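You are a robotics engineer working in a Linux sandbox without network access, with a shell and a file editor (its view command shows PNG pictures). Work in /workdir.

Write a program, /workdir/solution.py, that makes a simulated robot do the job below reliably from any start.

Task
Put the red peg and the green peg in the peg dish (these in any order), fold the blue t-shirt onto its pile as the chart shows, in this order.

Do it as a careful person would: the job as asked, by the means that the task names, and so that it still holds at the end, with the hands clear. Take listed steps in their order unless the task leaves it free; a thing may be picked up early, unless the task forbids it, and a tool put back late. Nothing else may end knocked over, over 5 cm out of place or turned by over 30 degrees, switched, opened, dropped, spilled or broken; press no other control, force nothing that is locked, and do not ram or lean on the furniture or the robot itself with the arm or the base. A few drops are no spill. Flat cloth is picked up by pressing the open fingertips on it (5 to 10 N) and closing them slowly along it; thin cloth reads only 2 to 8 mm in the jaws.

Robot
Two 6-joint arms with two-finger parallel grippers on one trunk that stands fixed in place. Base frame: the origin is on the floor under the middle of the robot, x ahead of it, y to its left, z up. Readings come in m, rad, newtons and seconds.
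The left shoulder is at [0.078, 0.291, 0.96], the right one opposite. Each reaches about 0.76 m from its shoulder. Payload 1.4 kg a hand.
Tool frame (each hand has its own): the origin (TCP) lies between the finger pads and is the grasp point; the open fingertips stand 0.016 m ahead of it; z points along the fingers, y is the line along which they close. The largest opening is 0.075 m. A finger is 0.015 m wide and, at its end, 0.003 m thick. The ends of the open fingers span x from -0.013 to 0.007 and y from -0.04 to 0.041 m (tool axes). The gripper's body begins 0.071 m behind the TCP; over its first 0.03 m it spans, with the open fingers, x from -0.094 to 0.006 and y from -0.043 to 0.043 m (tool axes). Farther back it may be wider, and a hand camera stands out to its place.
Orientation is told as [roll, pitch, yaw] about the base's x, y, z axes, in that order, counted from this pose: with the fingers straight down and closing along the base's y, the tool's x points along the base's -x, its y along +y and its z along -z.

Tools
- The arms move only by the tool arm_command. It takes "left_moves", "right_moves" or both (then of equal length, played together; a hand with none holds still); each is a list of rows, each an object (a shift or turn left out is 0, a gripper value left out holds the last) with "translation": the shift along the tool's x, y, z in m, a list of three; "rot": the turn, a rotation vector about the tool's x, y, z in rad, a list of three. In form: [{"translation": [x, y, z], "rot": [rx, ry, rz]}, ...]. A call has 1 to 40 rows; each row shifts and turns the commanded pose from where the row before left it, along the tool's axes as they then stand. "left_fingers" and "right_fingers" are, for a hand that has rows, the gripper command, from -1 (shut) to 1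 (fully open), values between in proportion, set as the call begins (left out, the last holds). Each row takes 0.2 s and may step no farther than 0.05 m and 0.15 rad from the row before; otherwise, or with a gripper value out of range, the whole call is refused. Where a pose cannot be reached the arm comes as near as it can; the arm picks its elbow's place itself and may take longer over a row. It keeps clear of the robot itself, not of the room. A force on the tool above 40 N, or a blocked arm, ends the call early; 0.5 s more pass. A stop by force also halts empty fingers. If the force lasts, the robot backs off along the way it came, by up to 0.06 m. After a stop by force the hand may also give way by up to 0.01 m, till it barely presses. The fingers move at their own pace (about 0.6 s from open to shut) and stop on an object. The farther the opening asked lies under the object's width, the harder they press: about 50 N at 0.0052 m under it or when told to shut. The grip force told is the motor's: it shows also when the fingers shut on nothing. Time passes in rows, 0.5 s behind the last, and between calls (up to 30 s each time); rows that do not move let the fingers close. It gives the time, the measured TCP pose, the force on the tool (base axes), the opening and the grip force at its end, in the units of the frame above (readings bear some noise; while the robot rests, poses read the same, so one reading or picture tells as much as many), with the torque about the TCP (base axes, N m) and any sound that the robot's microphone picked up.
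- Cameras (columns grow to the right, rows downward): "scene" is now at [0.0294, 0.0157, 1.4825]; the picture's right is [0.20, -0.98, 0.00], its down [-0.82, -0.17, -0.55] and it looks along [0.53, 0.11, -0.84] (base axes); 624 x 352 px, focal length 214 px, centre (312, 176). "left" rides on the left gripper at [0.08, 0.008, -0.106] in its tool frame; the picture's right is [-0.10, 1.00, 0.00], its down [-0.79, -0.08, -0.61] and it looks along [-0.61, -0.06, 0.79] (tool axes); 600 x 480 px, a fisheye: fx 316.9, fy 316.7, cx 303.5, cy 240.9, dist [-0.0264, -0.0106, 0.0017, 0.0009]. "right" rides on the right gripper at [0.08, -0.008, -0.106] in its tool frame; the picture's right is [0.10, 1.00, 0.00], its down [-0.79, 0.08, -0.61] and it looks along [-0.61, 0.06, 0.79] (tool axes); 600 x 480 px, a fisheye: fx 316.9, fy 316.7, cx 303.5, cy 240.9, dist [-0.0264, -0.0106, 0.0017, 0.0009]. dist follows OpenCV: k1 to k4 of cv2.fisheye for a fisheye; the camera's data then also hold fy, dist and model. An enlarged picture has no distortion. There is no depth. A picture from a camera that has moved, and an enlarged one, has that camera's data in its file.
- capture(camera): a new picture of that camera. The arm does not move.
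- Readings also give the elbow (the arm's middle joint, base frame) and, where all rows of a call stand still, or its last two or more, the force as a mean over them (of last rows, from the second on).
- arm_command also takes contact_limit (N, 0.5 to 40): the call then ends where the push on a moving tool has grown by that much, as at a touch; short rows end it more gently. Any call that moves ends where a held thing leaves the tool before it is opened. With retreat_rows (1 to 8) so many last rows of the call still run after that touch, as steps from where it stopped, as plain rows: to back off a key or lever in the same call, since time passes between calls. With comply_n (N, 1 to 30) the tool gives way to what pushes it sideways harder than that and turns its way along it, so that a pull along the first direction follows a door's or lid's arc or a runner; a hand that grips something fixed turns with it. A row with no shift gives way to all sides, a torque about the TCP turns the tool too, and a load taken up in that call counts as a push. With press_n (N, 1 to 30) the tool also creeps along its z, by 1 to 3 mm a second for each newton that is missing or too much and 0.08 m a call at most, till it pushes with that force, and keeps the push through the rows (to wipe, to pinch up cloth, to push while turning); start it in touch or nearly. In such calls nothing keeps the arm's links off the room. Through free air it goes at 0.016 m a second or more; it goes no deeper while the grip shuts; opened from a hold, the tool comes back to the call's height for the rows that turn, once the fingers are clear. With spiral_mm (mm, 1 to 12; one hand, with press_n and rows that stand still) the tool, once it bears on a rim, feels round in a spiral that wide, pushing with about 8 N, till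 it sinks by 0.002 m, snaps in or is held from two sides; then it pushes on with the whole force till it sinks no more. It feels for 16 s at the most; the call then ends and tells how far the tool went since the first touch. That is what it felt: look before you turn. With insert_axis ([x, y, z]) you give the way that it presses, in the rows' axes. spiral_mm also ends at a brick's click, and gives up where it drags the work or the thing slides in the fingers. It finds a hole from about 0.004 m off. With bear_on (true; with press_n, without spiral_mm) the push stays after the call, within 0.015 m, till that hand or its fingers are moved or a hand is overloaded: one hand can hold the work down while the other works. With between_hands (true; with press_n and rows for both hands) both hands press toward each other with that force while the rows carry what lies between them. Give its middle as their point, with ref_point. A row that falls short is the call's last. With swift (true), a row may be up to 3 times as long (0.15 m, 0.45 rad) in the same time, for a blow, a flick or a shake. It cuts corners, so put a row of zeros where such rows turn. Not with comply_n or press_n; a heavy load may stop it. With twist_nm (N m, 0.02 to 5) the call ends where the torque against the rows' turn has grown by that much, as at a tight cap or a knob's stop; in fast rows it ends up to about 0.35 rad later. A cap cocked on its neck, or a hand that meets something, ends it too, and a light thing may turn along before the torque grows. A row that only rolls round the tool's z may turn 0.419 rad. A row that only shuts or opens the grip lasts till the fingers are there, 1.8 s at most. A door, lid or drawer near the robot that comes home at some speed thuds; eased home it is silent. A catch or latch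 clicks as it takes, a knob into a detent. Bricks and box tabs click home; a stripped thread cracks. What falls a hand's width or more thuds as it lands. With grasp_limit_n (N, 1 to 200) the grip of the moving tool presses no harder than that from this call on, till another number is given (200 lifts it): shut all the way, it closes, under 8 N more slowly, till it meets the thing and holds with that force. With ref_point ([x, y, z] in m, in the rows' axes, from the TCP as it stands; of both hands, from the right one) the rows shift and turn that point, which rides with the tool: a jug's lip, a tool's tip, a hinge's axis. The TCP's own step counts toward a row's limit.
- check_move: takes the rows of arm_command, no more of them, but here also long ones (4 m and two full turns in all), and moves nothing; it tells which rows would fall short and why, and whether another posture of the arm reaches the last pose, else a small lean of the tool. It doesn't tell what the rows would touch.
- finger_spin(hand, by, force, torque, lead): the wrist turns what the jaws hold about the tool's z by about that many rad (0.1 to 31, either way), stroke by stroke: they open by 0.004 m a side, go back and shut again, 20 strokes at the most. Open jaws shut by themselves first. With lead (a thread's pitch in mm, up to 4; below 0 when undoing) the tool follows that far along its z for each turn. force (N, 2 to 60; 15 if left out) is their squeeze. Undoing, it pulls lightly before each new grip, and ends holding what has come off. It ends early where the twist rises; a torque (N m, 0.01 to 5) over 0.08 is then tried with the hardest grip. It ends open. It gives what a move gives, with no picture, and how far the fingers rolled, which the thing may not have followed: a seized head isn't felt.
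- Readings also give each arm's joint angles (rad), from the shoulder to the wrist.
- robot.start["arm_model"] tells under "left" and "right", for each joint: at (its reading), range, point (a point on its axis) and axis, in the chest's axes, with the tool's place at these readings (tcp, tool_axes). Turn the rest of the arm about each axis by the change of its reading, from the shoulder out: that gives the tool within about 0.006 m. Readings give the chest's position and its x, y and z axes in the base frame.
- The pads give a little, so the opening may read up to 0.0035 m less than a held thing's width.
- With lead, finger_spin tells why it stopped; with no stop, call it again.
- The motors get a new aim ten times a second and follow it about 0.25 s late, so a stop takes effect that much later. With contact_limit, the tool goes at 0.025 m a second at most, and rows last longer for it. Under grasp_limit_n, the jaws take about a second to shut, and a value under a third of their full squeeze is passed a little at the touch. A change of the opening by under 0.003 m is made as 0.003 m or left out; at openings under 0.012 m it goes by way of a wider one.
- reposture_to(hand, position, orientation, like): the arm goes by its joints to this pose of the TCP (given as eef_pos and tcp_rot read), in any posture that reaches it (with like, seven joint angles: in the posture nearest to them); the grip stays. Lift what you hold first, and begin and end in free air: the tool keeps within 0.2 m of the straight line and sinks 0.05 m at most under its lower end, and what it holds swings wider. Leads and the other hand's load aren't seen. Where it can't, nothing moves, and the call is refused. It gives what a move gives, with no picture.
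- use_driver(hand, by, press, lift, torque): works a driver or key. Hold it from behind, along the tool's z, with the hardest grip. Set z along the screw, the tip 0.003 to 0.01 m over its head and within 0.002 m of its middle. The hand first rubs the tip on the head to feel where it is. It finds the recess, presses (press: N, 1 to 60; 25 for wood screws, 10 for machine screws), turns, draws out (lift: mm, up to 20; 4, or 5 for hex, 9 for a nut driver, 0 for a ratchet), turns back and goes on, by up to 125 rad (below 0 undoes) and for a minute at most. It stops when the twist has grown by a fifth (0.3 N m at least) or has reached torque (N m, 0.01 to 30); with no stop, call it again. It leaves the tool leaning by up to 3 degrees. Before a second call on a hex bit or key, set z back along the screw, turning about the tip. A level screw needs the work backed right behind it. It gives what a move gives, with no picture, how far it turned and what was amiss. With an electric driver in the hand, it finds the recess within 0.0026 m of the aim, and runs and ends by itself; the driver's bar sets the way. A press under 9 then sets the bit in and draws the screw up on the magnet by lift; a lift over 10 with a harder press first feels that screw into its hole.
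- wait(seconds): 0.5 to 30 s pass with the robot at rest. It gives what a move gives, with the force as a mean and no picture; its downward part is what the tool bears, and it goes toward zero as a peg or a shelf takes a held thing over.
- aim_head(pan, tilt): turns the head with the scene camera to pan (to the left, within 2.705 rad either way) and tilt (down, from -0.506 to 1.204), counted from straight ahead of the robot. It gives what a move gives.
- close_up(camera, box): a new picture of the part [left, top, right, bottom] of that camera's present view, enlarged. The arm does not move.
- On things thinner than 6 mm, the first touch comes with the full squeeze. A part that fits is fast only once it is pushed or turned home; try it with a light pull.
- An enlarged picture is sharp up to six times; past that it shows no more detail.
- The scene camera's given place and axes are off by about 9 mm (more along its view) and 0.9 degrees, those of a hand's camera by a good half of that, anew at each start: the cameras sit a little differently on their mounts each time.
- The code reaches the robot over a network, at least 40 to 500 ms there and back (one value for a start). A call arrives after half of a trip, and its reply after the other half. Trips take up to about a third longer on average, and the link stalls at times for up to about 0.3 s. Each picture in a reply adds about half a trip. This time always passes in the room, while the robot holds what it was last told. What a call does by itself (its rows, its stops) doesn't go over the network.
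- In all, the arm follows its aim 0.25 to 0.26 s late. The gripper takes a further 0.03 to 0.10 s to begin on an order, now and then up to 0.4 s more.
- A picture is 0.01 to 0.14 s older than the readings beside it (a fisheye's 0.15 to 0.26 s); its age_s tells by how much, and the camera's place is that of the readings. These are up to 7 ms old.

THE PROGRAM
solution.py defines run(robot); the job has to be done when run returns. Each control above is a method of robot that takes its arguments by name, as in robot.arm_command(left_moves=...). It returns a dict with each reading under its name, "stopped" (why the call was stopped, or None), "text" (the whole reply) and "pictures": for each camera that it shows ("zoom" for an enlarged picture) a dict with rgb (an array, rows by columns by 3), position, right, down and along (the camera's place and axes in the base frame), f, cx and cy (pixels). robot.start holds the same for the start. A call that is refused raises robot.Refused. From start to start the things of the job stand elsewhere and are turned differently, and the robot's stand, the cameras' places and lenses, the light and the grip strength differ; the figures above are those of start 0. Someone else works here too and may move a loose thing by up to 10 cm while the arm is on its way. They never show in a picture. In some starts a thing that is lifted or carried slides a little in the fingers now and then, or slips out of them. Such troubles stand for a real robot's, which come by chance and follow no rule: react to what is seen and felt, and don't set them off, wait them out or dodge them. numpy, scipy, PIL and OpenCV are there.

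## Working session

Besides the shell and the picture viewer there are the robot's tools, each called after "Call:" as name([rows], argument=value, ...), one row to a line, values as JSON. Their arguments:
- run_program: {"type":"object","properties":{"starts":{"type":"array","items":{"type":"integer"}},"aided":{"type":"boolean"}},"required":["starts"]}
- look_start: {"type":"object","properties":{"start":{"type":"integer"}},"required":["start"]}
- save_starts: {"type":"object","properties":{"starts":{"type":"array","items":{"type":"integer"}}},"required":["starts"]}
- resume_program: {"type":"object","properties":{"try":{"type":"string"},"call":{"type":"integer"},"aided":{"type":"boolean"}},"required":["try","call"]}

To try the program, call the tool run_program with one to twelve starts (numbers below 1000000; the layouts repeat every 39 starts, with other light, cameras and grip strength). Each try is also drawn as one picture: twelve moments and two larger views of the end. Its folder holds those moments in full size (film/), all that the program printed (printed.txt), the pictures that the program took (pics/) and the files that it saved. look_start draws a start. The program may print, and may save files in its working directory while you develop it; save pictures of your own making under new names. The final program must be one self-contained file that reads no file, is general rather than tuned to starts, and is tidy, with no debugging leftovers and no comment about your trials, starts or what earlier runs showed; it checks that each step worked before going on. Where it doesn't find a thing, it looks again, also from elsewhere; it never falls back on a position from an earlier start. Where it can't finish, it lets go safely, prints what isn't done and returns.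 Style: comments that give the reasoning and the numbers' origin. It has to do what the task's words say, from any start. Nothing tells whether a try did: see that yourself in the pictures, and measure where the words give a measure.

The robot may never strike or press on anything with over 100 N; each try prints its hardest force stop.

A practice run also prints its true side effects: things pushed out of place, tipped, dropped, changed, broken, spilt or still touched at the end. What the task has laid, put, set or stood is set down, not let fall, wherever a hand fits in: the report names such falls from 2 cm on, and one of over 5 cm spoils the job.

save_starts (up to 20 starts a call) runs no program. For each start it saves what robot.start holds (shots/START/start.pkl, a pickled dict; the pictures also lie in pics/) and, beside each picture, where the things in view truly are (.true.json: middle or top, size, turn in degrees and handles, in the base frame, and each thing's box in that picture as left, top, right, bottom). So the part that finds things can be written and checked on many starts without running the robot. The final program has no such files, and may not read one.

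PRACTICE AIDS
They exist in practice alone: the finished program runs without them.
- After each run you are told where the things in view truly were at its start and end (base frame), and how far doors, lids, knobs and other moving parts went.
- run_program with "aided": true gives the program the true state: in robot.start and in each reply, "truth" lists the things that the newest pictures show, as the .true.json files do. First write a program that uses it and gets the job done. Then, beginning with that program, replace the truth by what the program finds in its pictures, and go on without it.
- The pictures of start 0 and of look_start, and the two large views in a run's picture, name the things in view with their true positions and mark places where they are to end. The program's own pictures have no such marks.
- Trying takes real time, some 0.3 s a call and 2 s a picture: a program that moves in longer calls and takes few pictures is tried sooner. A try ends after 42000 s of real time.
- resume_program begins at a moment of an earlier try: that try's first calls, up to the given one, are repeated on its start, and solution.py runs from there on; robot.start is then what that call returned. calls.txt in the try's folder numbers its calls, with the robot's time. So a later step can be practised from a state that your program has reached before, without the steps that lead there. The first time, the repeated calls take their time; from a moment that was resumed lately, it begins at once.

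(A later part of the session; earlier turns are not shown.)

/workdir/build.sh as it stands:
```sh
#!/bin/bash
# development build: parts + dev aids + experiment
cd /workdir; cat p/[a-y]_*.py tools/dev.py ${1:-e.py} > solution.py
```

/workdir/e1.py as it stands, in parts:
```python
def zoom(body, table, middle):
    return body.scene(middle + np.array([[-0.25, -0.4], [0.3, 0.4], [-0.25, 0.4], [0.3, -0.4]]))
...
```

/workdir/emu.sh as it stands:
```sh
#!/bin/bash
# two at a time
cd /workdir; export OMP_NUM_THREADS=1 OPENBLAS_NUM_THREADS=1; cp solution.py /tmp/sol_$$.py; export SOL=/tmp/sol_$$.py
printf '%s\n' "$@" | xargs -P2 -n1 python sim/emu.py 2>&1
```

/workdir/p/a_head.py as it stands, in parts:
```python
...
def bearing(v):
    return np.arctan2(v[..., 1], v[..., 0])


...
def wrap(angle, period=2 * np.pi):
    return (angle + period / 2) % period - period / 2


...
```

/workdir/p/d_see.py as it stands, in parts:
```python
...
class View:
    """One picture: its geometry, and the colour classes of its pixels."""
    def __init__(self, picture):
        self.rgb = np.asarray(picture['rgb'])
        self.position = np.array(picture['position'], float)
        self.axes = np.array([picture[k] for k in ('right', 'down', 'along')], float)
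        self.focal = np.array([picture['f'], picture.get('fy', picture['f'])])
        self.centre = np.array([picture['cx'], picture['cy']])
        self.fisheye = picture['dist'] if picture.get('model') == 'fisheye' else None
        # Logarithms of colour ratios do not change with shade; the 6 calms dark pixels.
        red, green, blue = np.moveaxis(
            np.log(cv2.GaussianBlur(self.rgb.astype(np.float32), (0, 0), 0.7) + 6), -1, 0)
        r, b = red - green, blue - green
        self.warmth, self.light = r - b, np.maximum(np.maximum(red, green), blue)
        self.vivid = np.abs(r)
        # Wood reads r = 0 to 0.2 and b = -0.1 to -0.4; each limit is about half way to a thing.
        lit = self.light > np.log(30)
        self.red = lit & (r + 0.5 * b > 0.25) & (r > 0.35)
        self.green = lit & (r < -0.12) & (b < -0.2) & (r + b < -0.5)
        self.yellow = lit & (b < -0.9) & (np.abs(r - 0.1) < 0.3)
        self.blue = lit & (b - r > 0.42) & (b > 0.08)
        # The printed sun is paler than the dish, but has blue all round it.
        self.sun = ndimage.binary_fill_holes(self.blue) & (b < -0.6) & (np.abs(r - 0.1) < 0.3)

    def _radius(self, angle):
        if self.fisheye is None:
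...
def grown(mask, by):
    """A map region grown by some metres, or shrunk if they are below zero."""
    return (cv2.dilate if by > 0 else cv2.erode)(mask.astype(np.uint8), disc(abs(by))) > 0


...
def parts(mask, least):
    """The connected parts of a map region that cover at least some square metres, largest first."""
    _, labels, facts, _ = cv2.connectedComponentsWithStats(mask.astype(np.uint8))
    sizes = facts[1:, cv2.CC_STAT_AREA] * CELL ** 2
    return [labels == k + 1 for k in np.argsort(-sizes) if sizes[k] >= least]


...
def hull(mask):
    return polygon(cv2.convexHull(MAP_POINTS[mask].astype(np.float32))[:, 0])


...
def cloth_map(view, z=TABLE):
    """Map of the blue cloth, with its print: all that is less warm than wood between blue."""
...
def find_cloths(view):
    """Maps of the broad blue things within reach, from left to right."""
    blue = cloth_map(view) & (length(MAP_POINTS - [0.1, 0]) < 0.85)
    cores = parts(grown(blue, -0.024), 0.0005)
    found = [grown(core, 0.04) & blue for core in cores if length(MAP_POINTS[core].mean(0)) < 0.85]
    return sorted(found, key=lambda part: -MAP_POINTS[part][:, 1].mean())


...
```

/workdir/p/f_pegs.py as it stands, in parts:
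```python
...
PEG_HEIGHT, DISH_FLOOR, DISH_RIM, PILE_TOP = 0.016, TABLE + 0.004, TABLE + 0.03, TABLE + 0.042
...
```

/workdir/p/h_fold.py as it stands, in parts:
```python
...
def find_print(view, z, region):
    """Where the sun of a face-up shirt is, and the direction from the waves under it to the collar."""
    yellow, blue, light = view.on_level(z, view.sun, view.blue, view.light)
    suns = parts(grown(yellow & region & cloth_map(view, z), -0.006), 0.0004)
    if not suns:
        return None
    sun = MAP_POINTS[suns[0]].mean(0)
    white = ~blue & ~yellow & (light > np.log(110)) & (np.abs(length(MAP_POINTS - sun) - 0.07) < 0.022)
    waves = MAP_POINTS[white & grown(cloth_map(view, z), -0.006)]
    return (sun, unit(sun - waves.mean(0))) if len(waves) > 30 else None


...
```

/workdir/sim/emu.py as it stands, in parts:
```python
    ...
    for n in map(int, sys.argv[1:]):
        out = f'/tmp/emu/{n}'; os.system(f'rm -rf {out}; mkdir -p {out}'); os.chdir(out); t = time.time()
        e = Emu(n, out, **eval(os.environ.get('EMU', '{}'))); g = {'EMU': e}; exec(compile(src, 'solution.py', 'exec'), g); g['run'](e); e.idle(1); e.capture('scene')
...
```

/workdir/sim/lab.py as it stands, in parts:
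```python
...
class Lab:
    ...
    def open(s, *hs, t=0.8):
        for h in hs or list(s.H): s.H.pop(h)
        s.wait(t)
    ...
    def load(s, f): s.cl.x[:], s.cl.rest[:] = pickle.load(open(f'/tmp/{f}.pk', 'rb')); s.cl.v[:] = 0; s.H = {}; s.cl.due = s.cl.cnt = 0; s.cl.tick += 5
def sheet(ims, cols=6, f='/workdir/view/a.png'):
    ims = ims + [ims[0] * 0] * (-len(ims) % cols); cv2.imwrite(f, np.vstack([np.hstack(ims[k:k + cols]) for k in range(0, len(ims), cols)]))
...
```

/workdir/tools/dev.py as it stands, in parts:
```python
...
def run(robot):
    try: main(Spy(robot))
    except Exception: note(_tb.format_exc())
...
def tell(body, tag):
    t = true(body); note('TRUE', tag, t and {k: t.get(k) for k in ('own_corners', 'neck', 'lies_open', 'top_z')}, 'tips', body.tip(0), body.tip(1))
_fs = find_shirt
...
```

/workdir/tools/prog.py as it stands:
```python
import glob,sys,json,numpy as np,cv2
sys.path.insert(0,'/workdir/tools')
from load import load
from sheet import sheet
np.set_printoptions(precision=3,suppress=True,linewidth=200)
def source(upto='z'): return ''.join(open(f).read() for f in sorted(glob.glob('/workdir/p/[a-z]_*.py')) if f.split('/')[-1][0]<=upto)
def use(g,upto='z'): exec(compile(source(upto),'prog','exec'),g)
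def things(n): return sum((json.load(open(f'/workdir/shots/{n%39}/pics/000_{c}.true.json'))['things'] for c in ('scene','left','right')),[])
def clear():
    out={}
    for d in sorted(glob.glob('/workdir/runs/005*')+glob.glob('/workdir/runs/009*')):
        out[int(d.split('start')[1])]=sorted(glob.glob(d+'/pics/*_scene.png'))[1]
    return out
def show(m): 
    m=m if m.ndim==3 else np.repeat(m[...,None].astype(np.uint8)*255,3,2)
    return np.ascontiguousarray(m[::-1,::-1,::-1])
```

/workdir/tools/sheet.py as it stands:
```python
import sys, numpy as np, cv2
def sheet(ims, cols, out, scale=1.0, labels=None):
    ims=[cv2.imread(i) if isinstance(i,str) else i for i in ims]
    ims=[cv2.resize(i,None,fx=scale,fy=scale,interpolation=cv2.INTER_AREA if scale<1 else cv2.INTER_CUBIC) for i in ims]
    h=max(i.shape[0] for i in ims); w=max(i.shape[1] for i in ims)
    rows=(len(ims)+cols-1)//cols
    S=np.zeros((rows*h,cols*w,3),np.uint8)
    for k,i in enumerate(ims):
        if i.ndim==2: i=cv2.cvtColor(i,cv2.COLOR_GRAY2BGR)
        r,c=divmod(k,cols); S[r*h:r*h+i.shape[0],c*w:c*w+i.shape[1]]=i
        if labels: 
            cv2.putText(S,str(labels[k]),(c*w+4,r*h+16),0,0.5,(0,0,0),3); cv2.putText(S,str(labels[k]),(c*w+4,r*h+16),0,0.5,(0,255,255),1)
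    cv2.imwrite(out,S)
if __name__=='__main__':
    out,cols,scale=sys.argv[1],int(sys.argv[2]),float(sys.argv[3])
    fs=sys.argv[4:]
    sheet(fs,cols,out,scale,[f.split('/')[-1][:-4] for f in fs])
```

View /workdir/view/a.png

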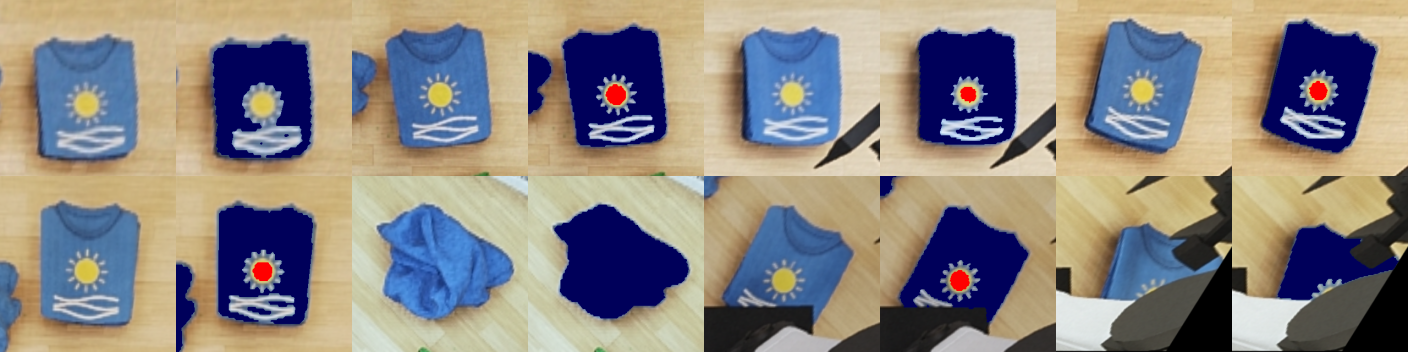

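```bash
cd /workdir && python - <<'E'
f='p/d_see.py'; s=open(f).read()
s=s.replace('''        # The printed sun is paler than the dish, but has blue all round it.
        self.sun = ndimage.binary_fill_holes(self.blue) & (b < -0.6) & (np.abs(r - 0.1) < 0.3)
''','''        # The printed sun is paler than the dish, but has blue all round it.
        within_blue = ndimage.binary_fill_holes(ndimage.binary_dilation(self.blue, iterations=2))
        self.sun = within_blue & (b < -0.55) & (np.abs(r - 0.1) < 0.3)
''')
open(f,'w').write(s)
f='p/h_fold.py'; s=open(f).read()
s=s.replace("suns = parts(grown(yellow & region & cloth_map(view, z), -0.006), 0.0004)","suns = parts(grown(yellow & region, -0.004), 0.0002)")
open(f,'w').write(s)
E
cat > /tmp/t.py <<'E'
import sys; sys.path[:0]=['/workdir/tools']
import prog, glob; from load import load; G={}; prog.use(G,'h'); globals().update(G)
v=View(load('runs/016_start19/pics/160_scene.png')); print(v.sun.sum())
for n,f in list(prog.clear().items())[:40]:
    v=View(load(f)); c=find_cloths(v); r=find_print(v,PILE_TOP-0.003,grown(hull(c[-1]),0.04)); t=[t for t in prog.things(n) if t['name'].startswith('folded')]
    t=max(t,key=lambda t:t['centre'][2]) if t else None
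    print(n, None if r is None or t is None else (((r[0]+0.008*r[1]-t['centre'][:2])*1000).round(), round(np.degrees(wrap(bearing(r[1])-np.radians(t['yaw'])-np.pi/2)))), r is not None, end=' | ')
E
python /tmp/t.py; ./build.sh && ./emu.sh 19
```

```text
134
0 (array([-11.,  -2.]), 5) True | 12 (array([-13.,   5.]), 1) True | 16 (array([-27.,  33.]), 4) True | 17 None True | 21 (array([-1., 10.]), 0) True | 22 None False | 23 None False | 29 None False | 3 (array([-31.,  -4.]), 2) True | 33 None False | 36 None True | 8 (array([-39.,   6.]), 1) True | 1 (array([-6., 10.]), 3) True | 10 (array([-2.,  8.]), 26) True | 14 (array([-10.,  21.]), 2) True | 15 (array([-6., 29.]), 2) True | 7 (array([-20.,  -0.]), 3) True | 9 (array([-33.,  20.]), 2) True | 19 t=95 awake 41 calls 92 real 28 [] pegs [20, 20] 
```

Call:
resume_program(try="012_start19", call=115, aided=true)

```text
start 19: the program ran to its end; ended at 270 s after 89 calls; force stops 0; side effects: none; picture: runs/017_start19/film.png
truly, at the start (base frame, m): peg middle [0.386, 0.204, 0.748], turned 125.0 degrees; peg dish top [0.48, 0.33, 0.744], turned -90.0 degrees; peg middle [0.357, -0.207, 0.748], turned -14.0 degrees; blue t-shirt middle [0.456, 0.001, 0.766], its own corners (two of the hem, then the upper outer ends) [[0.471, -0.011, 0.741], [0.458, 0.055, 0.741], [0.45, 0.096, 0.745], [0.494, -0.09, 0.741]], the middle of its top edge [0.495, 0.11, 0.741], 24% lying open; folded blue t-shirt middle [0.475, -0.41, 0.771], turned -120.0 degrees; folded blue t-shirt middle [0.479, -0.418, 0.75], turned -122.0 degrees; peg dish middle [0.48, 0.33, 0.755], turned -90.0 degrees
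truly, at the end (base frame, m): peg middle [0.481, 0.352, 0.752], turned -178.0 degrees; peg dish top [0.48, 0.33, 0.744], turned -90.0 degrees; peg middle [0.471, 0.309, 0.752], turned 3.0 degrees; blue t-shirt middle [0.472, -0.365, 0.788], its own corners (two of the hem, then the upper outer ends) [[0.544, -0.263, 0.747], [0.592, -0.283, 0.754], [0.524, -0.362, 0.792], [0.486, -0.439, 0.803]], the middle of its top edge [0.494, -0.45, 0.793], 30% lying open; folded blue t-shirt middle [0.475, -0.41, 0.771], turned -120.0 degrees; folded blue t-shirt middle [0.479, -0.418, 0.75], turned -122.0 degrees
```

```bash
cd /workdir; grep "#" runs/017_start19/log.txt | grep -v "lag mm\|mount\|fault" | sed "s/'own_corners'//; s/'lies_open'//" | cut -c1-230 | tail -n +9; rm -f view/a.png; python tools/sheet.py view/a.png 3 0.72 $(ls runs/017_start19/pics/*zoom.png | tail -n +3)
```

```text
   # spread 0.3286 gain 0.014 of 0.04
   # TRUE hung {: [[0.658, 0.171, 1.166], [0.646, 0.218, 0.855], [0.613, -0.062, 0.747], [0.666, -0.158, 1.162]], 'neck': [0.661, -0.151, 0.947], : 0.12, 'top_z': 1.18} tips [0.651 0.173 1.161] [ 0.642 -0.16   1.161]
   # print share 0.013
   # TRUE seen {: [[0.287, 0.187, 0.781], [0.503, 0.235, 0.742], [0.59, -0.092, 0.741], [0.282, -0.143, 0.828]], 'neck': [0.361, -0.174, 0.742], : 0.73, 'top_z': 0.857} tips [0.276 0.187 0.794] [ 0.269 -0.13   0.855]
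   # far seam 0.1434 -0.0383 seen 0.136
   # near fold 0 beyond -0.0126 short 0.0361 edge 0.1434
   # near fold 1 beyond 0.0461 short 0.0902 edge 0.1434
   # TRUE down {: [[0.324, 0.188, 0.745], [0.503, 0.236, 0.742], [0.59, -0.092, 0.741], [0.36, -0.13, 0.744]], 'neck': [0.363, -0.176, 0.742], : 0.7, 'top_z': 0.788} tips [0.31  0.188 0.753] [ 0.354 -0.125  0.759]
   # TRUE seen {: [[0.326, 0.19, 0.746], [0.503, 0.236, 0.742], [0.59, -0.092, 0.741], [0.356, -0.128, 0.746]], 'neck': [0.362, -0.176, 0.742], : 0.71, 'top_z': 0.786} tips [0.163 0.474 1.033] [ 0.162 -0.473  1.027]
   # spread: area 0.1079 length 0.4251 span 0.3384 widths [0.247 0.249] straight 0.36 neat True hem skew -1.2319
   # shift [-0.01  0.  ] misfit 0.0187
   # pinch 0 [0.502 0.207] closing 0.4387 tilt 0.0
   # shift [-0.007  0.006] misfit 0.0133
   # pinch 1 [ 0.586 -0.084] closing 90.4387 tilt 0.375
   # far flap 0 0.0541
   # far flap 1 0.128
   # TRUE down {: [[0.341, 0.204, 0.745], [0.404, 0.238, 0.761], [0.37, -0.071, 0.759], [0.357, -0.121, 0.746]], 'neck': [0.362, -0.175, 0.742], : 0.46, 'top_z': 0.791} tips [0.404 0.21  0.76 ] [ 0.348 -0.068  0.764]
   # TRUE seen {: [[0.341, 0.204, 0.745], [0.374, 0.241, 0.756], [0.372, -0.093, 0.761], [0.358, -0.121, 0.746]], 'neck': [0.362, -0.175, 0.742], : 0.46, 'top_z': 0.786} tips [0.163 0.474 1.029] [ 0.163 -0.471  1.028]
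   # strip 0.1663 0.4136 [np.float64(0.164), np.float64(0.164), np.float64(0.164), np.float64(0.162), np.float64(0.166)]
   # shift [ 0.008 -0.008] misfit 0.0141
   # pinch 0 [ 0.351 -0.152] closing 87.5739 tilt 0.3
   # TRUE down {: [[0.339, 0.204, 0.746], [0.372, 0.241, 0.756], [0.382, 0.158, 0.75], [0.373, 0.18, 0.776]], 'neck': [0.383, 0.189, 0.778], : 0.24, 'top_z': 0.822} tips [0.389 0.202 0.78 ] [ 0.163 -0.471  1.029]
   # TRUE seen {: [[0.339, 0.204, 0.746], [0.371, 0.241, 0.757], [0.382, 0.157, 0.749], [0.374, 0.178, 0.768]], 'neck': [0.383, 0.19, 0.763], : 0.24, 'top_z': 0.819} tips [0.166 0.469 1.031] [ 0.163 -0.471  1.029]
   # package [0.362 0.136] 90.4387 0.1714 0.1961 fill 0.9927
   # shift [-0.005  0.004] misfit 0.0181
   # pinch 0 [0.427 0.137] closing 0.4387 tilt 0.0
   # TRUE towed {: [[0.522, 0.086, 0.746], [0.575, 0.085, 0.754], [0.526, 0.02, 0.749], [0.536, 0.037, 0.764]], 'neck': [0.549, 0.041, 0.759], : 0.24, 'top_z': 0.815} tips [ 0.538 -0.023  0.76 ] [ 0.163 -0.471  1.03 ]
   # TRUE seen {: [[0.522, 0.087, 0.746], [0.574, 0.086, 0.754], [0.525, 0.021, 0.75], [0.534, 0.039, 0.766]], 'neck': [0.549, 0.042, 0.76], : 0.25, 'top_z': 0.815} tips [0.162 0.471 1.029] [ 0.163 -0.471  1.03 ]
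   # package [0.498 0.023] 49.0182 0.1738 0.1947 fill 0.985
   # pile shift [-0.002  0.003] sun [ 0.459 -0.403] -30.6745
   # shift [-0.019  0.002] misfit 0.0338
   # pinch 1 [ 0.549 -0.021] closing 139.0182 tilt 0.375
   # TRUE towing {: [[0.545, -0.159, 0.746], [0.598, -0.162, 0.758], [0.552, -0.254, 0.75], [0.557, -0.317, 0.799]], 'neck': [0.568, -0.328, 0.798], : 0.28, 'top_z': 0.859} tips [0.161 0.471 1.028] [ 0.52  -0.338  0.827]
   # TRUE towed {: [[0.544, -0.263, 0.747], [0.593, -0.283, 0.754], [0.523, -0.363, 0.792], [0.484, -0.44, 0.801]], 'neck': [0.494, -0.45, 0.791], : 0.29, 'top_z': 0.852} tips [0.161 0.471 1.028] [ 0.436 -0.445  0.797]
   # ALL DONE
```

View /workdir/view/a.png

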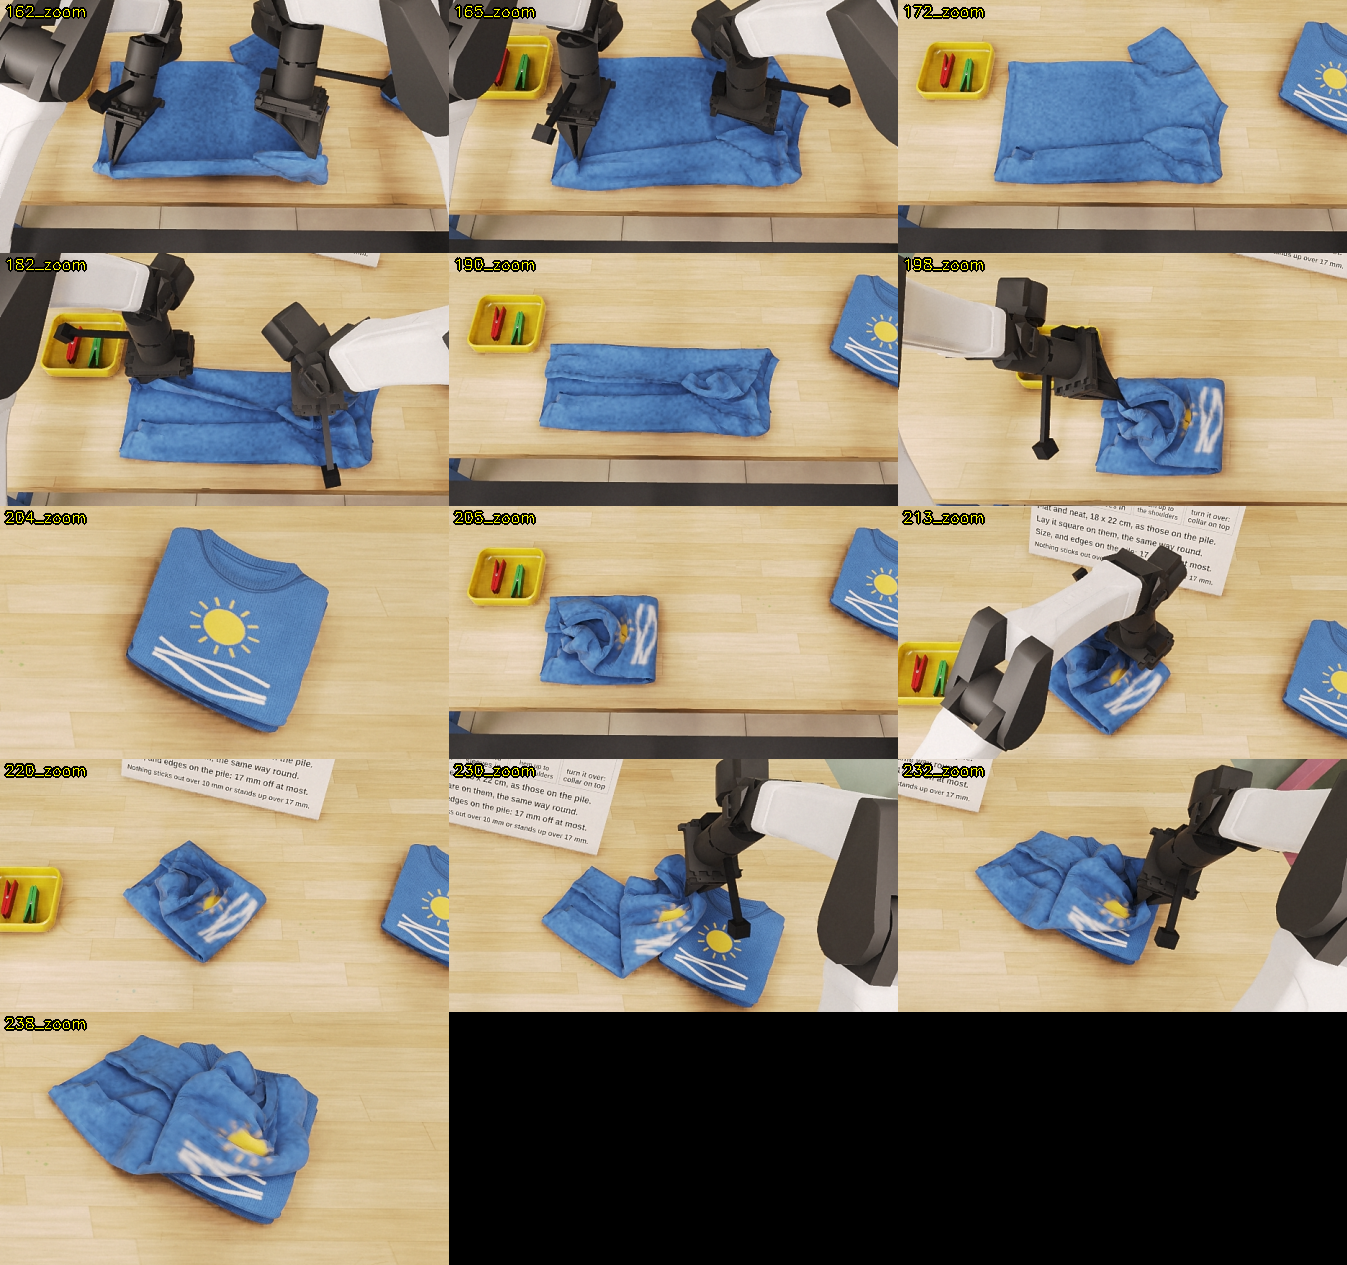

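```bash
cd /workdir && ls runs/017_start19/pics/*.png | xargs -n1 basename | tr '\n' ' '; grep -A1 "fingers=-1" runs/017_start19/log.txt | grep "p=" | cut -c1-100; cd runs/017_start19/pics; rm -f ../../../view/a.png; python ../../../tools/sheet.py ../../../view/a.png 3 0.72 192_left.png 195_left.png 199_left.png 202_left.png 207_left.png 210_left.png 225_right.png 228_right.png 233_right.png
```

```text
143_left.png 144_right.png 146_scene.png 147_zoom.png 149_left.png 150_right.png 153_left.png 154_right.png 159_zoom.png 160_scene.png 162_zoom.png 165_zoom.png 168_left.png 169_right.png 172_zoom.png 174_left.png 175_right.png 178_left.png 179_right.png 182_zoom.png 183_left.png 184_right.png 187_left.png 188_right.png 190_zoom.png 192_left.png 196_left.png 198_zoom.png 199_left.png 202_left.png 204_zoom.png 205_zoom.png 208_left.png 211_left.png 213_zoom.png 214_left.png 218_left.png 220_zoom.png 222_right.png 224_right.png 228_right.png 230_zoom.png 232_zoom.png 233_right.png 236_right.png 238_zoom.png       l p=[0.483 0.151 0.757] F=[3.5, -1.6, 7.7] w=0.0041
      l p=[0.491 0.209 0.758] F=[-1.1, -1.1, 8.1] w=0.0026
      l p=[ 0.361 -0.15   0.765] F=[0.4, -1.5, 12.3] w=0.0033
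      l p=[0.421 0.143 0.763] F=[-2.9, 0.7, 8.8] w=0.0056
      r p=[ 0.521 -0.016  0.763] F=[1.7, 2.1, 5.7] w=0.0056[ WARN:0@0.013] global loadsave.cpp:275 findDecoder imread_('195_left.png'): can't open/read file: check file path/integrity
[ WARN:0@0.029] global loadsave.cpp:275 findDecoder imread_('207_left.png'): can't open/read file: check file path/integrity
[ WARN:0@0.029] global loadsave.cpp:275 findDecoder imread_('210_left.png'): can't open/read file: check file path/integrity
[ WARN:0@0.029] global loadsave.cpp:275 findDecoder imread_('225_right.png'): can't open/read file: check file path/integrity
Traceback (most recent call last):
  File "/workdir/runs/017_start19/pics/../../../tools/sheet.py", line 17, in <module>
    sheet(fs,cols,out,scale,[f.split('/')[-1][:-4] for f in fs])
    ~~~~~^^^^^^^^^^^^^^^^^^^^^^^^^^^^^^^^^^^^^^^^^^^^^^^^^^^^^^^
  File "/workdir/runs/017_start19/pics/../../../tools/sheet.py", line 4, in sheet
    ims=[cv2.resize(i,None,fx=scale,fy=scale,interpolation=cv2.INTER_AREA if scale<1 else cv2.INTER_CUBIC) for i in ims]
         ~~~~~~~~~~^^^^^^^^^^^^^^^^^^^^^^^^^^^^^^^^^^^^^^^^^^^^^^^^^^^^^^^^^^^^^^^^^^^^^^^^^^^^^^^^^^^^^^^
cv2.error: OpenCV(4.12.0) /io/opencv/modules/imgproc/src/resize.cpp:4208: error: (-215:Assertion failed) !ssize.empty() in function 'resize'
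```

View /workdir/view/a.png

```text
The path /workdir/view/a.png does not exist. Please provide a valid path.
```

```bash
cd /workdir/runs/017_start19/pics; python ../../../tools/sheet.py ../../../view/a.png 3 0.72 192_left.png 196_left.png 199_left.png 208_left.png 211_left.png 218_left.png 224_right.png 228_right.png 233_right.png
```

```text
(no output)
```

View /workdir/view/a.png

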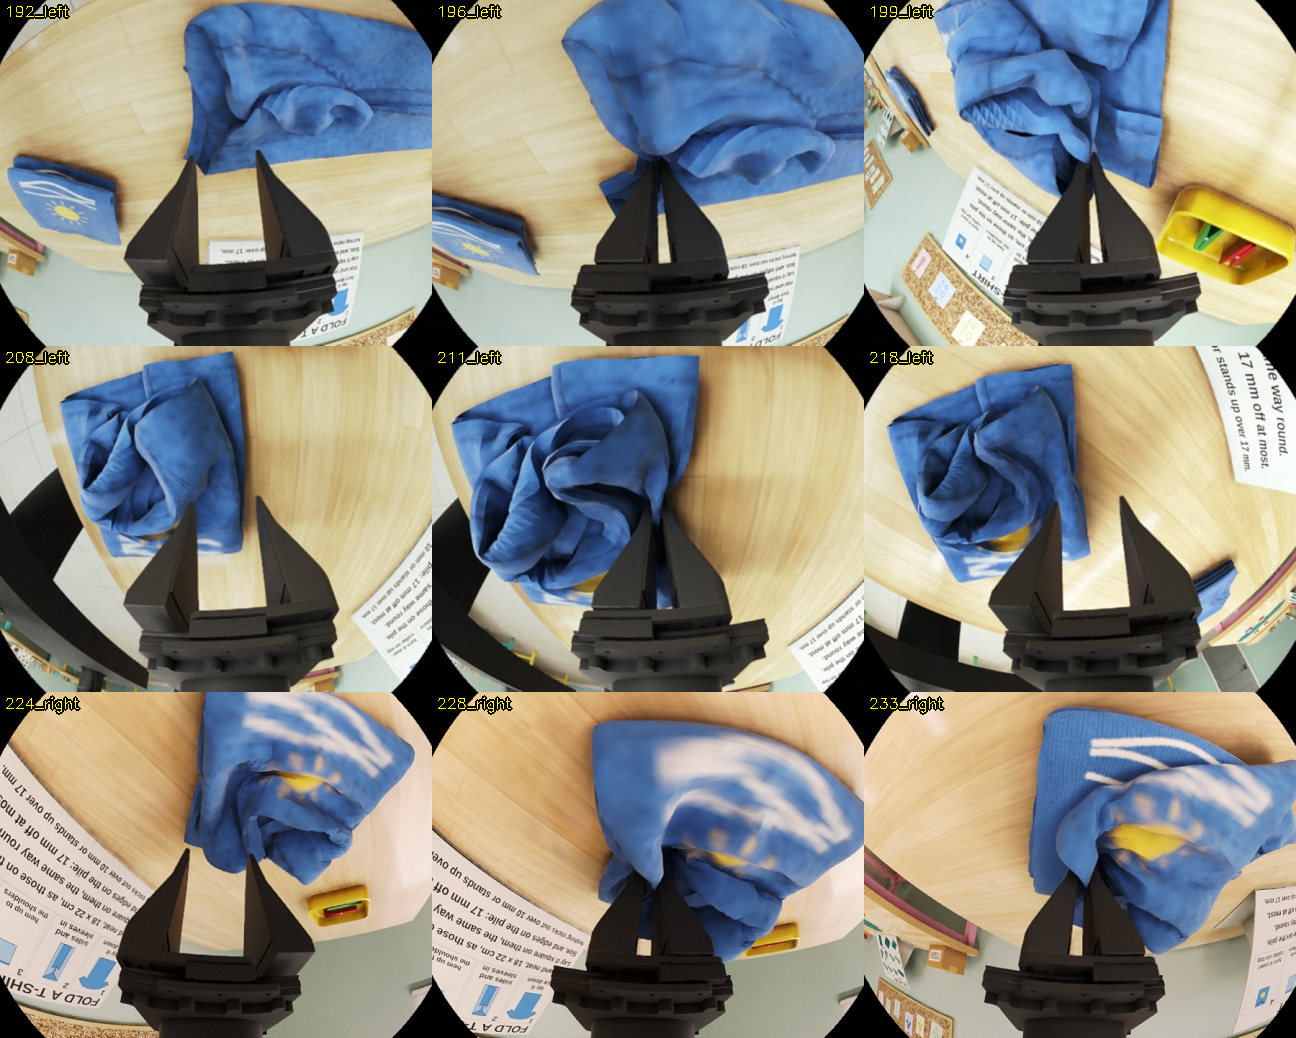

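```bash
cd /workdir && cat sim/kern.src | sed -n '/def forces/,/^def [a-z]*(/p' | head -70; grep -n "def " sim/kern.src
```

```text
def forces(n: int, x: V, v: V, acc: V, nh: int, H: I, rest: F, kb: float, yld: float, damp: float, nt: int, T: I, air: float, mass: float):
    for i in range(n): acc[i] = vec(0, 0, -9.81 * mass)
    for h in range(nh):
        a = H[4*h]; b = H[4*h+1]; c = H[4*h+2]; d = H[4*h+3]
        e = x[b] - x[a]; p = x[c] - x[a]; q = x[d] - x[a]
        n1 = cross(e, p); n2 = cross(q, e); ee = dot(e, e); L = sqrt(ee)
        th = atan2(dot(cross(n1, n2), e) / L, dot(n1, n2))
        lim = 0.15 * HMESH * HMESH * HMESH * HMESH
        g1 = n1 * (-L / max(dot(n1, n1), lim)); g2 = n2 * (-L / max(dot(n2, n2), lim))
        s = dot(p, e) / ee; t = dot(q, e) / ee
        ga = g1 * (s - 1) + g2 * (t - 1); gb = g1 * (-s) - g2 * t
        r = _clamp(rest[h], th - 0.15, th + 0.15); rest[h] = r
        M = -kb * (th + yld * (th - r) / 0.15) - damp * (dot(ga, v[a]) + dot(gb, v[b]) + dot(g1, v[c]) + dot(g2, v[d]))
        acc[a] += ga * M; acc[b] += gb * M; acc[c] += g1 * M; acc[d] += g2 * M
    for k in range(nt):
        a = T[3*k]; b = T[3*k+1]; c = T[3*k+2]
        N = cross(x[b] - x[a], x[c] - x[a]); A = _len(N) + 1e-12; N = N / A
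        u = dot(v[a] + v[b] + v[c], N) / 3
        f = N * (-air * A / 6 * u * (0.6 + abs(u)))
        acc[a] += f; acc[b] += f; acc[c] += f
    for i in range(n): acc[i] = acc[i] / mass
def substeps(ns: int, dt: float, n: int, x: V, v: V, xo: V, acc: V, ne: int, E: I, L0: F, al: float, alc: float, m: int, ci: I, cw: V, cn: V, th: float, mu: float,
1:def _len(a: vec) -> float:
3:def _clamp(a: float, lo: float, hi: float) -> float:
5:def _bary(p: vec, a: vec, b: vec, c: vec) -> vec:
27:def _near(bb: F, o: int, lo: vec, hi: vec) -> int:
29:def _put(bb: F, g: int, lo: vec, hi: vec):
32:def detect(x: V, v: V, nt: int, T: I, nv: int, VC: I, ne: int, EC: I, th: float, dt: float, P: F, Q: F, pb: F, qb: F, ci: I, cw: V, cn: V, cap: int) -> int:
91:def forces(n: int, x: V, v: V, acc: V, nh: int, H: I, rest: F, kb: float, yld: float, damp: float, nt: int, T: I, air: float, mass: float):
112:def substeps(ns: int, dt: float, n: int, x: V, v: V, xo: V, acc: V, ne: int, E: I, L0: F, al: float, alc: float, m: int, ci: I, cw: V, cn: V, th: float, mu: float,
166:def raster(nt: int, T: I, s: V, col: V, W: int, Hh: int, zb: F, out: V, idb: I, base: int):
183:def tangles(n: int, x: V, nt: int, T: I, ne: int, E: I, EO: I, Q: F, qb: F, mark: I, G: V) -> int:
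214:def drop(m: int, ci: I, cw: V, cn: V, mark: I, keep: I) -> int:
225:def sides(m: int, ci: I, cw: V, cn: V, x: V, uv: V, vn: V, hk: I, hv: V, tick: int, th: float, keep: I) -> int:
243:def normals(n: int, x: V, nt: int, T: I, vn: V):
250:def fastest(n: int, v: V) -> float:
```

```bash
cd /workdir && python - <<'E'
import cv2
a=cv2.imread('runs/017_start19/pics/190_zoom.png')[100:270,100:480]; b=cv2.imread('runs/017_start19/pics/205_zoom.png')[100:270,100:330]
import numpy as np
cv2.imwrite('view/a.png',cv2.resize(np.hstack([a,b]),None,fx=2.2,fy=2.2,interpolation=cv2.INTER_CUBIC))
E
ls runs/017_start19/film; sed -n '55,75p' runs/017_start19/calls.txt | cut -c1-150; grep -n "190\|zoom" runs/017_start19/calls.txt | head
```

```text
00_164s.png
01_170s.png
02_179s.png
03_184s.png
04_195s.png
05_207s.png
06_207s.png
07_220s.png
08_232s.png
09_244s.png
10_258s.png
11_270s.png
55 80.6 s arm_command
56 81.5 s arm_command
57 81.8 s capture
58 84.2 s arm_command
59 84.4 s close_up
60 85.7 s arm_command
61 86.9 s arm_command
62 89.5 s arm_command
63 89.7 s close_up
64 92.5 s arm_command
65 92.7 s capture
66 94.7 s arm_command
67 95.8 s arm_command
68 98.3 s arm_command
69 99.2 s arm_command
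70 100.2 s arm_command
71 100.4 s close_up
72 103.5 s arm_command
73 105.1 s arm_command
74 106.2 s arm_command
75 108.6 s arm_command
190:190 253.6 s arm_command
```

View /workdir/view/a.png

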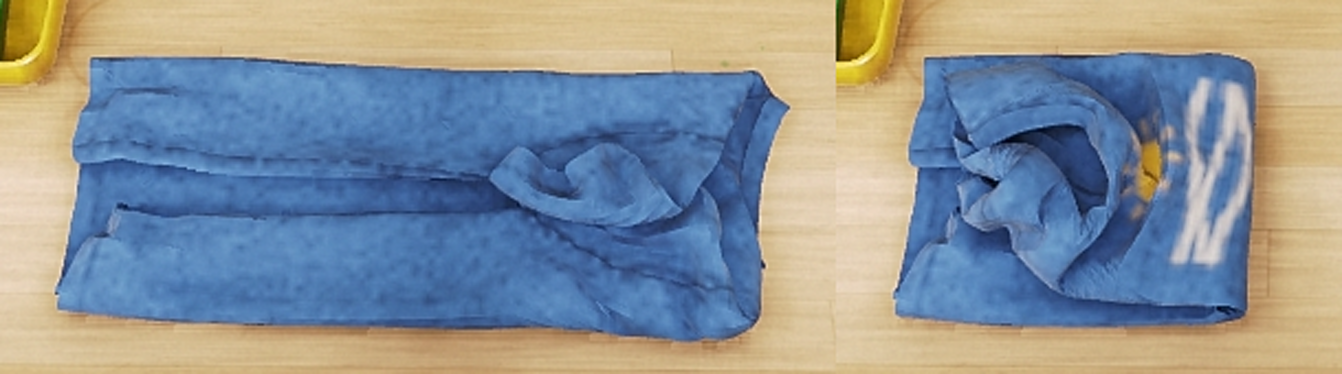

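View /workdir/view/a.png

```text
The path /workdir/view/a.png does not exist. Please provide a valid path.
```

```bash
cd /workdir && sed -i "s|out = f'/tmp/emu/{n}';|out = os.environ.get('OUT', f'/tmp/emu/{n}');|" sim/emu.py && cat > sim/cal.py <<'E'
import sys, os, subprocess, glob, cv2, re, numpy as np
from concurrent.futures import ThreadPoolExecutor
sys.path.insert(0,'/workdir/tools'); from sheet import sheet
sets=eval(sys.argv[1])
def go(a):
    k,kw=a; d=f'/tmp/cal/{100+k}'
    subprocess.run(['python','/workdir/sim/emu.py','19'],env=dict(os.environ,OUT=d,EMU=repr(kw),TB='1',OMP_NUM_THREADS='1',OPENBLAS_NUM_THREADS='1'),capture_output=True)
    z=sorted(glob.glob(d+'/*zoom.png')); log=open(d+'/log.txt').read(); z+=z[-1:]*9
    print(kw,[x for x in re.findall(r"top_z': np.float64\(([\d.]+)",log)][4:])
    return np.hstack([cv2.imread(z[1])[60:290,170:450],cv2.imread(z[6])[60:290,100:490],cv2.imread(z[-1])[60:290,100:350]])
with ThreadPoolExecutor(2) as ex: ims=list(ex.map(go,enumerate(sets)))
sheet(ims,2,'/workdir/view/a.png',0.72,[str(k) for k in sets])
E
rm -f view/a.png; python sim/cal.py "[dict(kc=300),dict(kc=300,soft=.3),dict(kc=300,soft=.5,Lb=.022),dict(kc=30,soft=.5,Lb=.022),dict(kc=30,soft=1,Lb=.02,mu=.9),dict(kc=300,soft=1,Lb=.02,yld=.1),dict(kc=100,soft=.3,Lb=.02,mu=.9),dict(kc=10,soft=1,Lb=.024,mu=.9,yld=.1)]"
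```

```text
{'kc': 300} ['0.776', '0.787', '0.778', '0.817', '0.811']
{'kc': 300, 'soft': 0.3} ['0.777', '0.781', '0.812', '0.84', '0.808']
{'kc': 300, 'soft': 0.5, 'Lb': 0.022} ['0.787', '0.793', '0.793', '0.819', '0.799']
{'kc': 30, 'soft': 0.5, 'Lb': 0.022} ['0.772', '0.782', '0.775', '0.808', '0.797']
{'kc': 30, 'soft': 1, 'Lb': 0.02, 'mu': 0.9} ['0.774', '0.781', '0.79', '0.803', '0.799']
{'kc': 300, 'soft': 1, 'Lb': 0.02, 'yld': 0.1} ['0.775', '0.777', '0.78', '0.82', '0.821']
{'kc': 100, 'soft': 0.3, 'Lb': 0.02, 'mu': 0.9} ['0.774', '0.792', '0.803', '0.825', '0.817']
{'kc': 10, 'soft': 1, 'Lb': 0.024, 'mu': 0.9, 'yld': 0.1} ['0.769', '0.782', '0.792', '0.833', '0.807']
```

View /workdir/view/a.png

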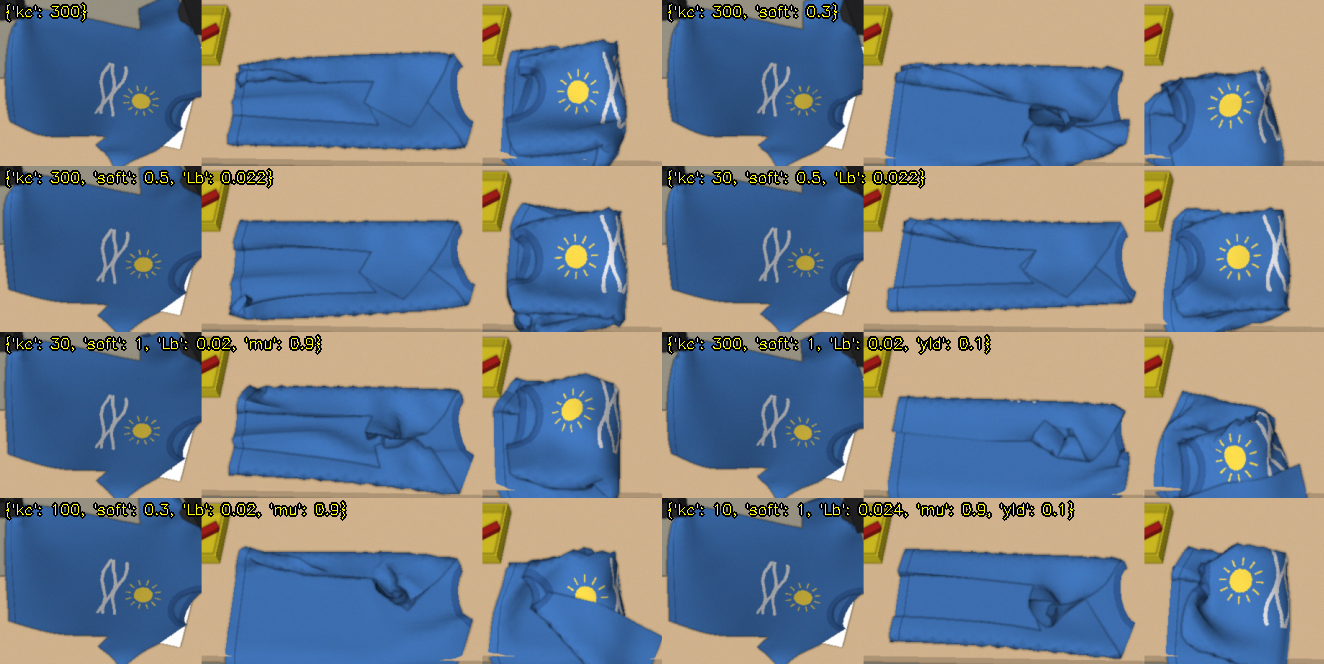

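```bash
cd /workdir && rm -f view/a.png; python sim/cal.py "[dict(kc=30,Lb=.009,yld=4),dict(kc=300,Lb=.009,yld=4,mu=.9),dict(kc=30,Lb=.012,yld=2.5,mu=.9),dict(kc=300,Lb=.012,yld=1,mu=.9),dict(kc=300,Lb=.007,yld=3,mu=1.2),dict(kc=30,Lb=.01,yld=1,mu=1.2,th=.0022),dict(kc=300,Lb=.01,yld=.3,mu=1.2,air=4),dict(kc=100,Lb=.013,soft=1,mu=1.,yld=1.5,mut=.6)]"
```

```text
{'kc': 300, 'Lb': 0.009, 'yld': 4, 'mu': 0.9} ['0.804', '0.794', '0.801', '0.835', '0.828']
{'kc': 30, 'Lb': 0.009, 'yld': 4} ['0.775', '0.779', '0.796', '0.815', '0.806']
{'kc': 300, 'Lb': 0.012, 'yld': 1, 'mu': 0.9} ['0.813', '0.82', '0.809', '0.835', '0.822']
{'kc': 30, 'Lb': 0.012, 'yld': 2.5, 'mu': 0.9} ['0.773', '0.787', '0.789', '0.822', '0.819']
{'kc': 30, 'Lb': 0.01, 'yld': 1, 'mu': 1.2, 'th': 0.0022} ['0.778', '0.789', '0.813', '0.82', '0.819']
{'kc': 300, 'Lb': 0.007, 'yld': 3, 'mu': 1.2} ['0.793', '0.801', '0.804', '0.828', '0.827']
{'kc': 100, 'Lb': 0.013, 'soft': 1, 'mu': 1.0, 'yld': 1.5, 'mut': 0.6} ['0.785', '0.791', '0.795', '0.831', '0.83']
{'kc': 300, 'Lb': 0.01, 'yld': 0.3, 'mu': 1.2, 'air': 4} ['0.783', '0.809', '0.814', '0.853', '0.856']
```

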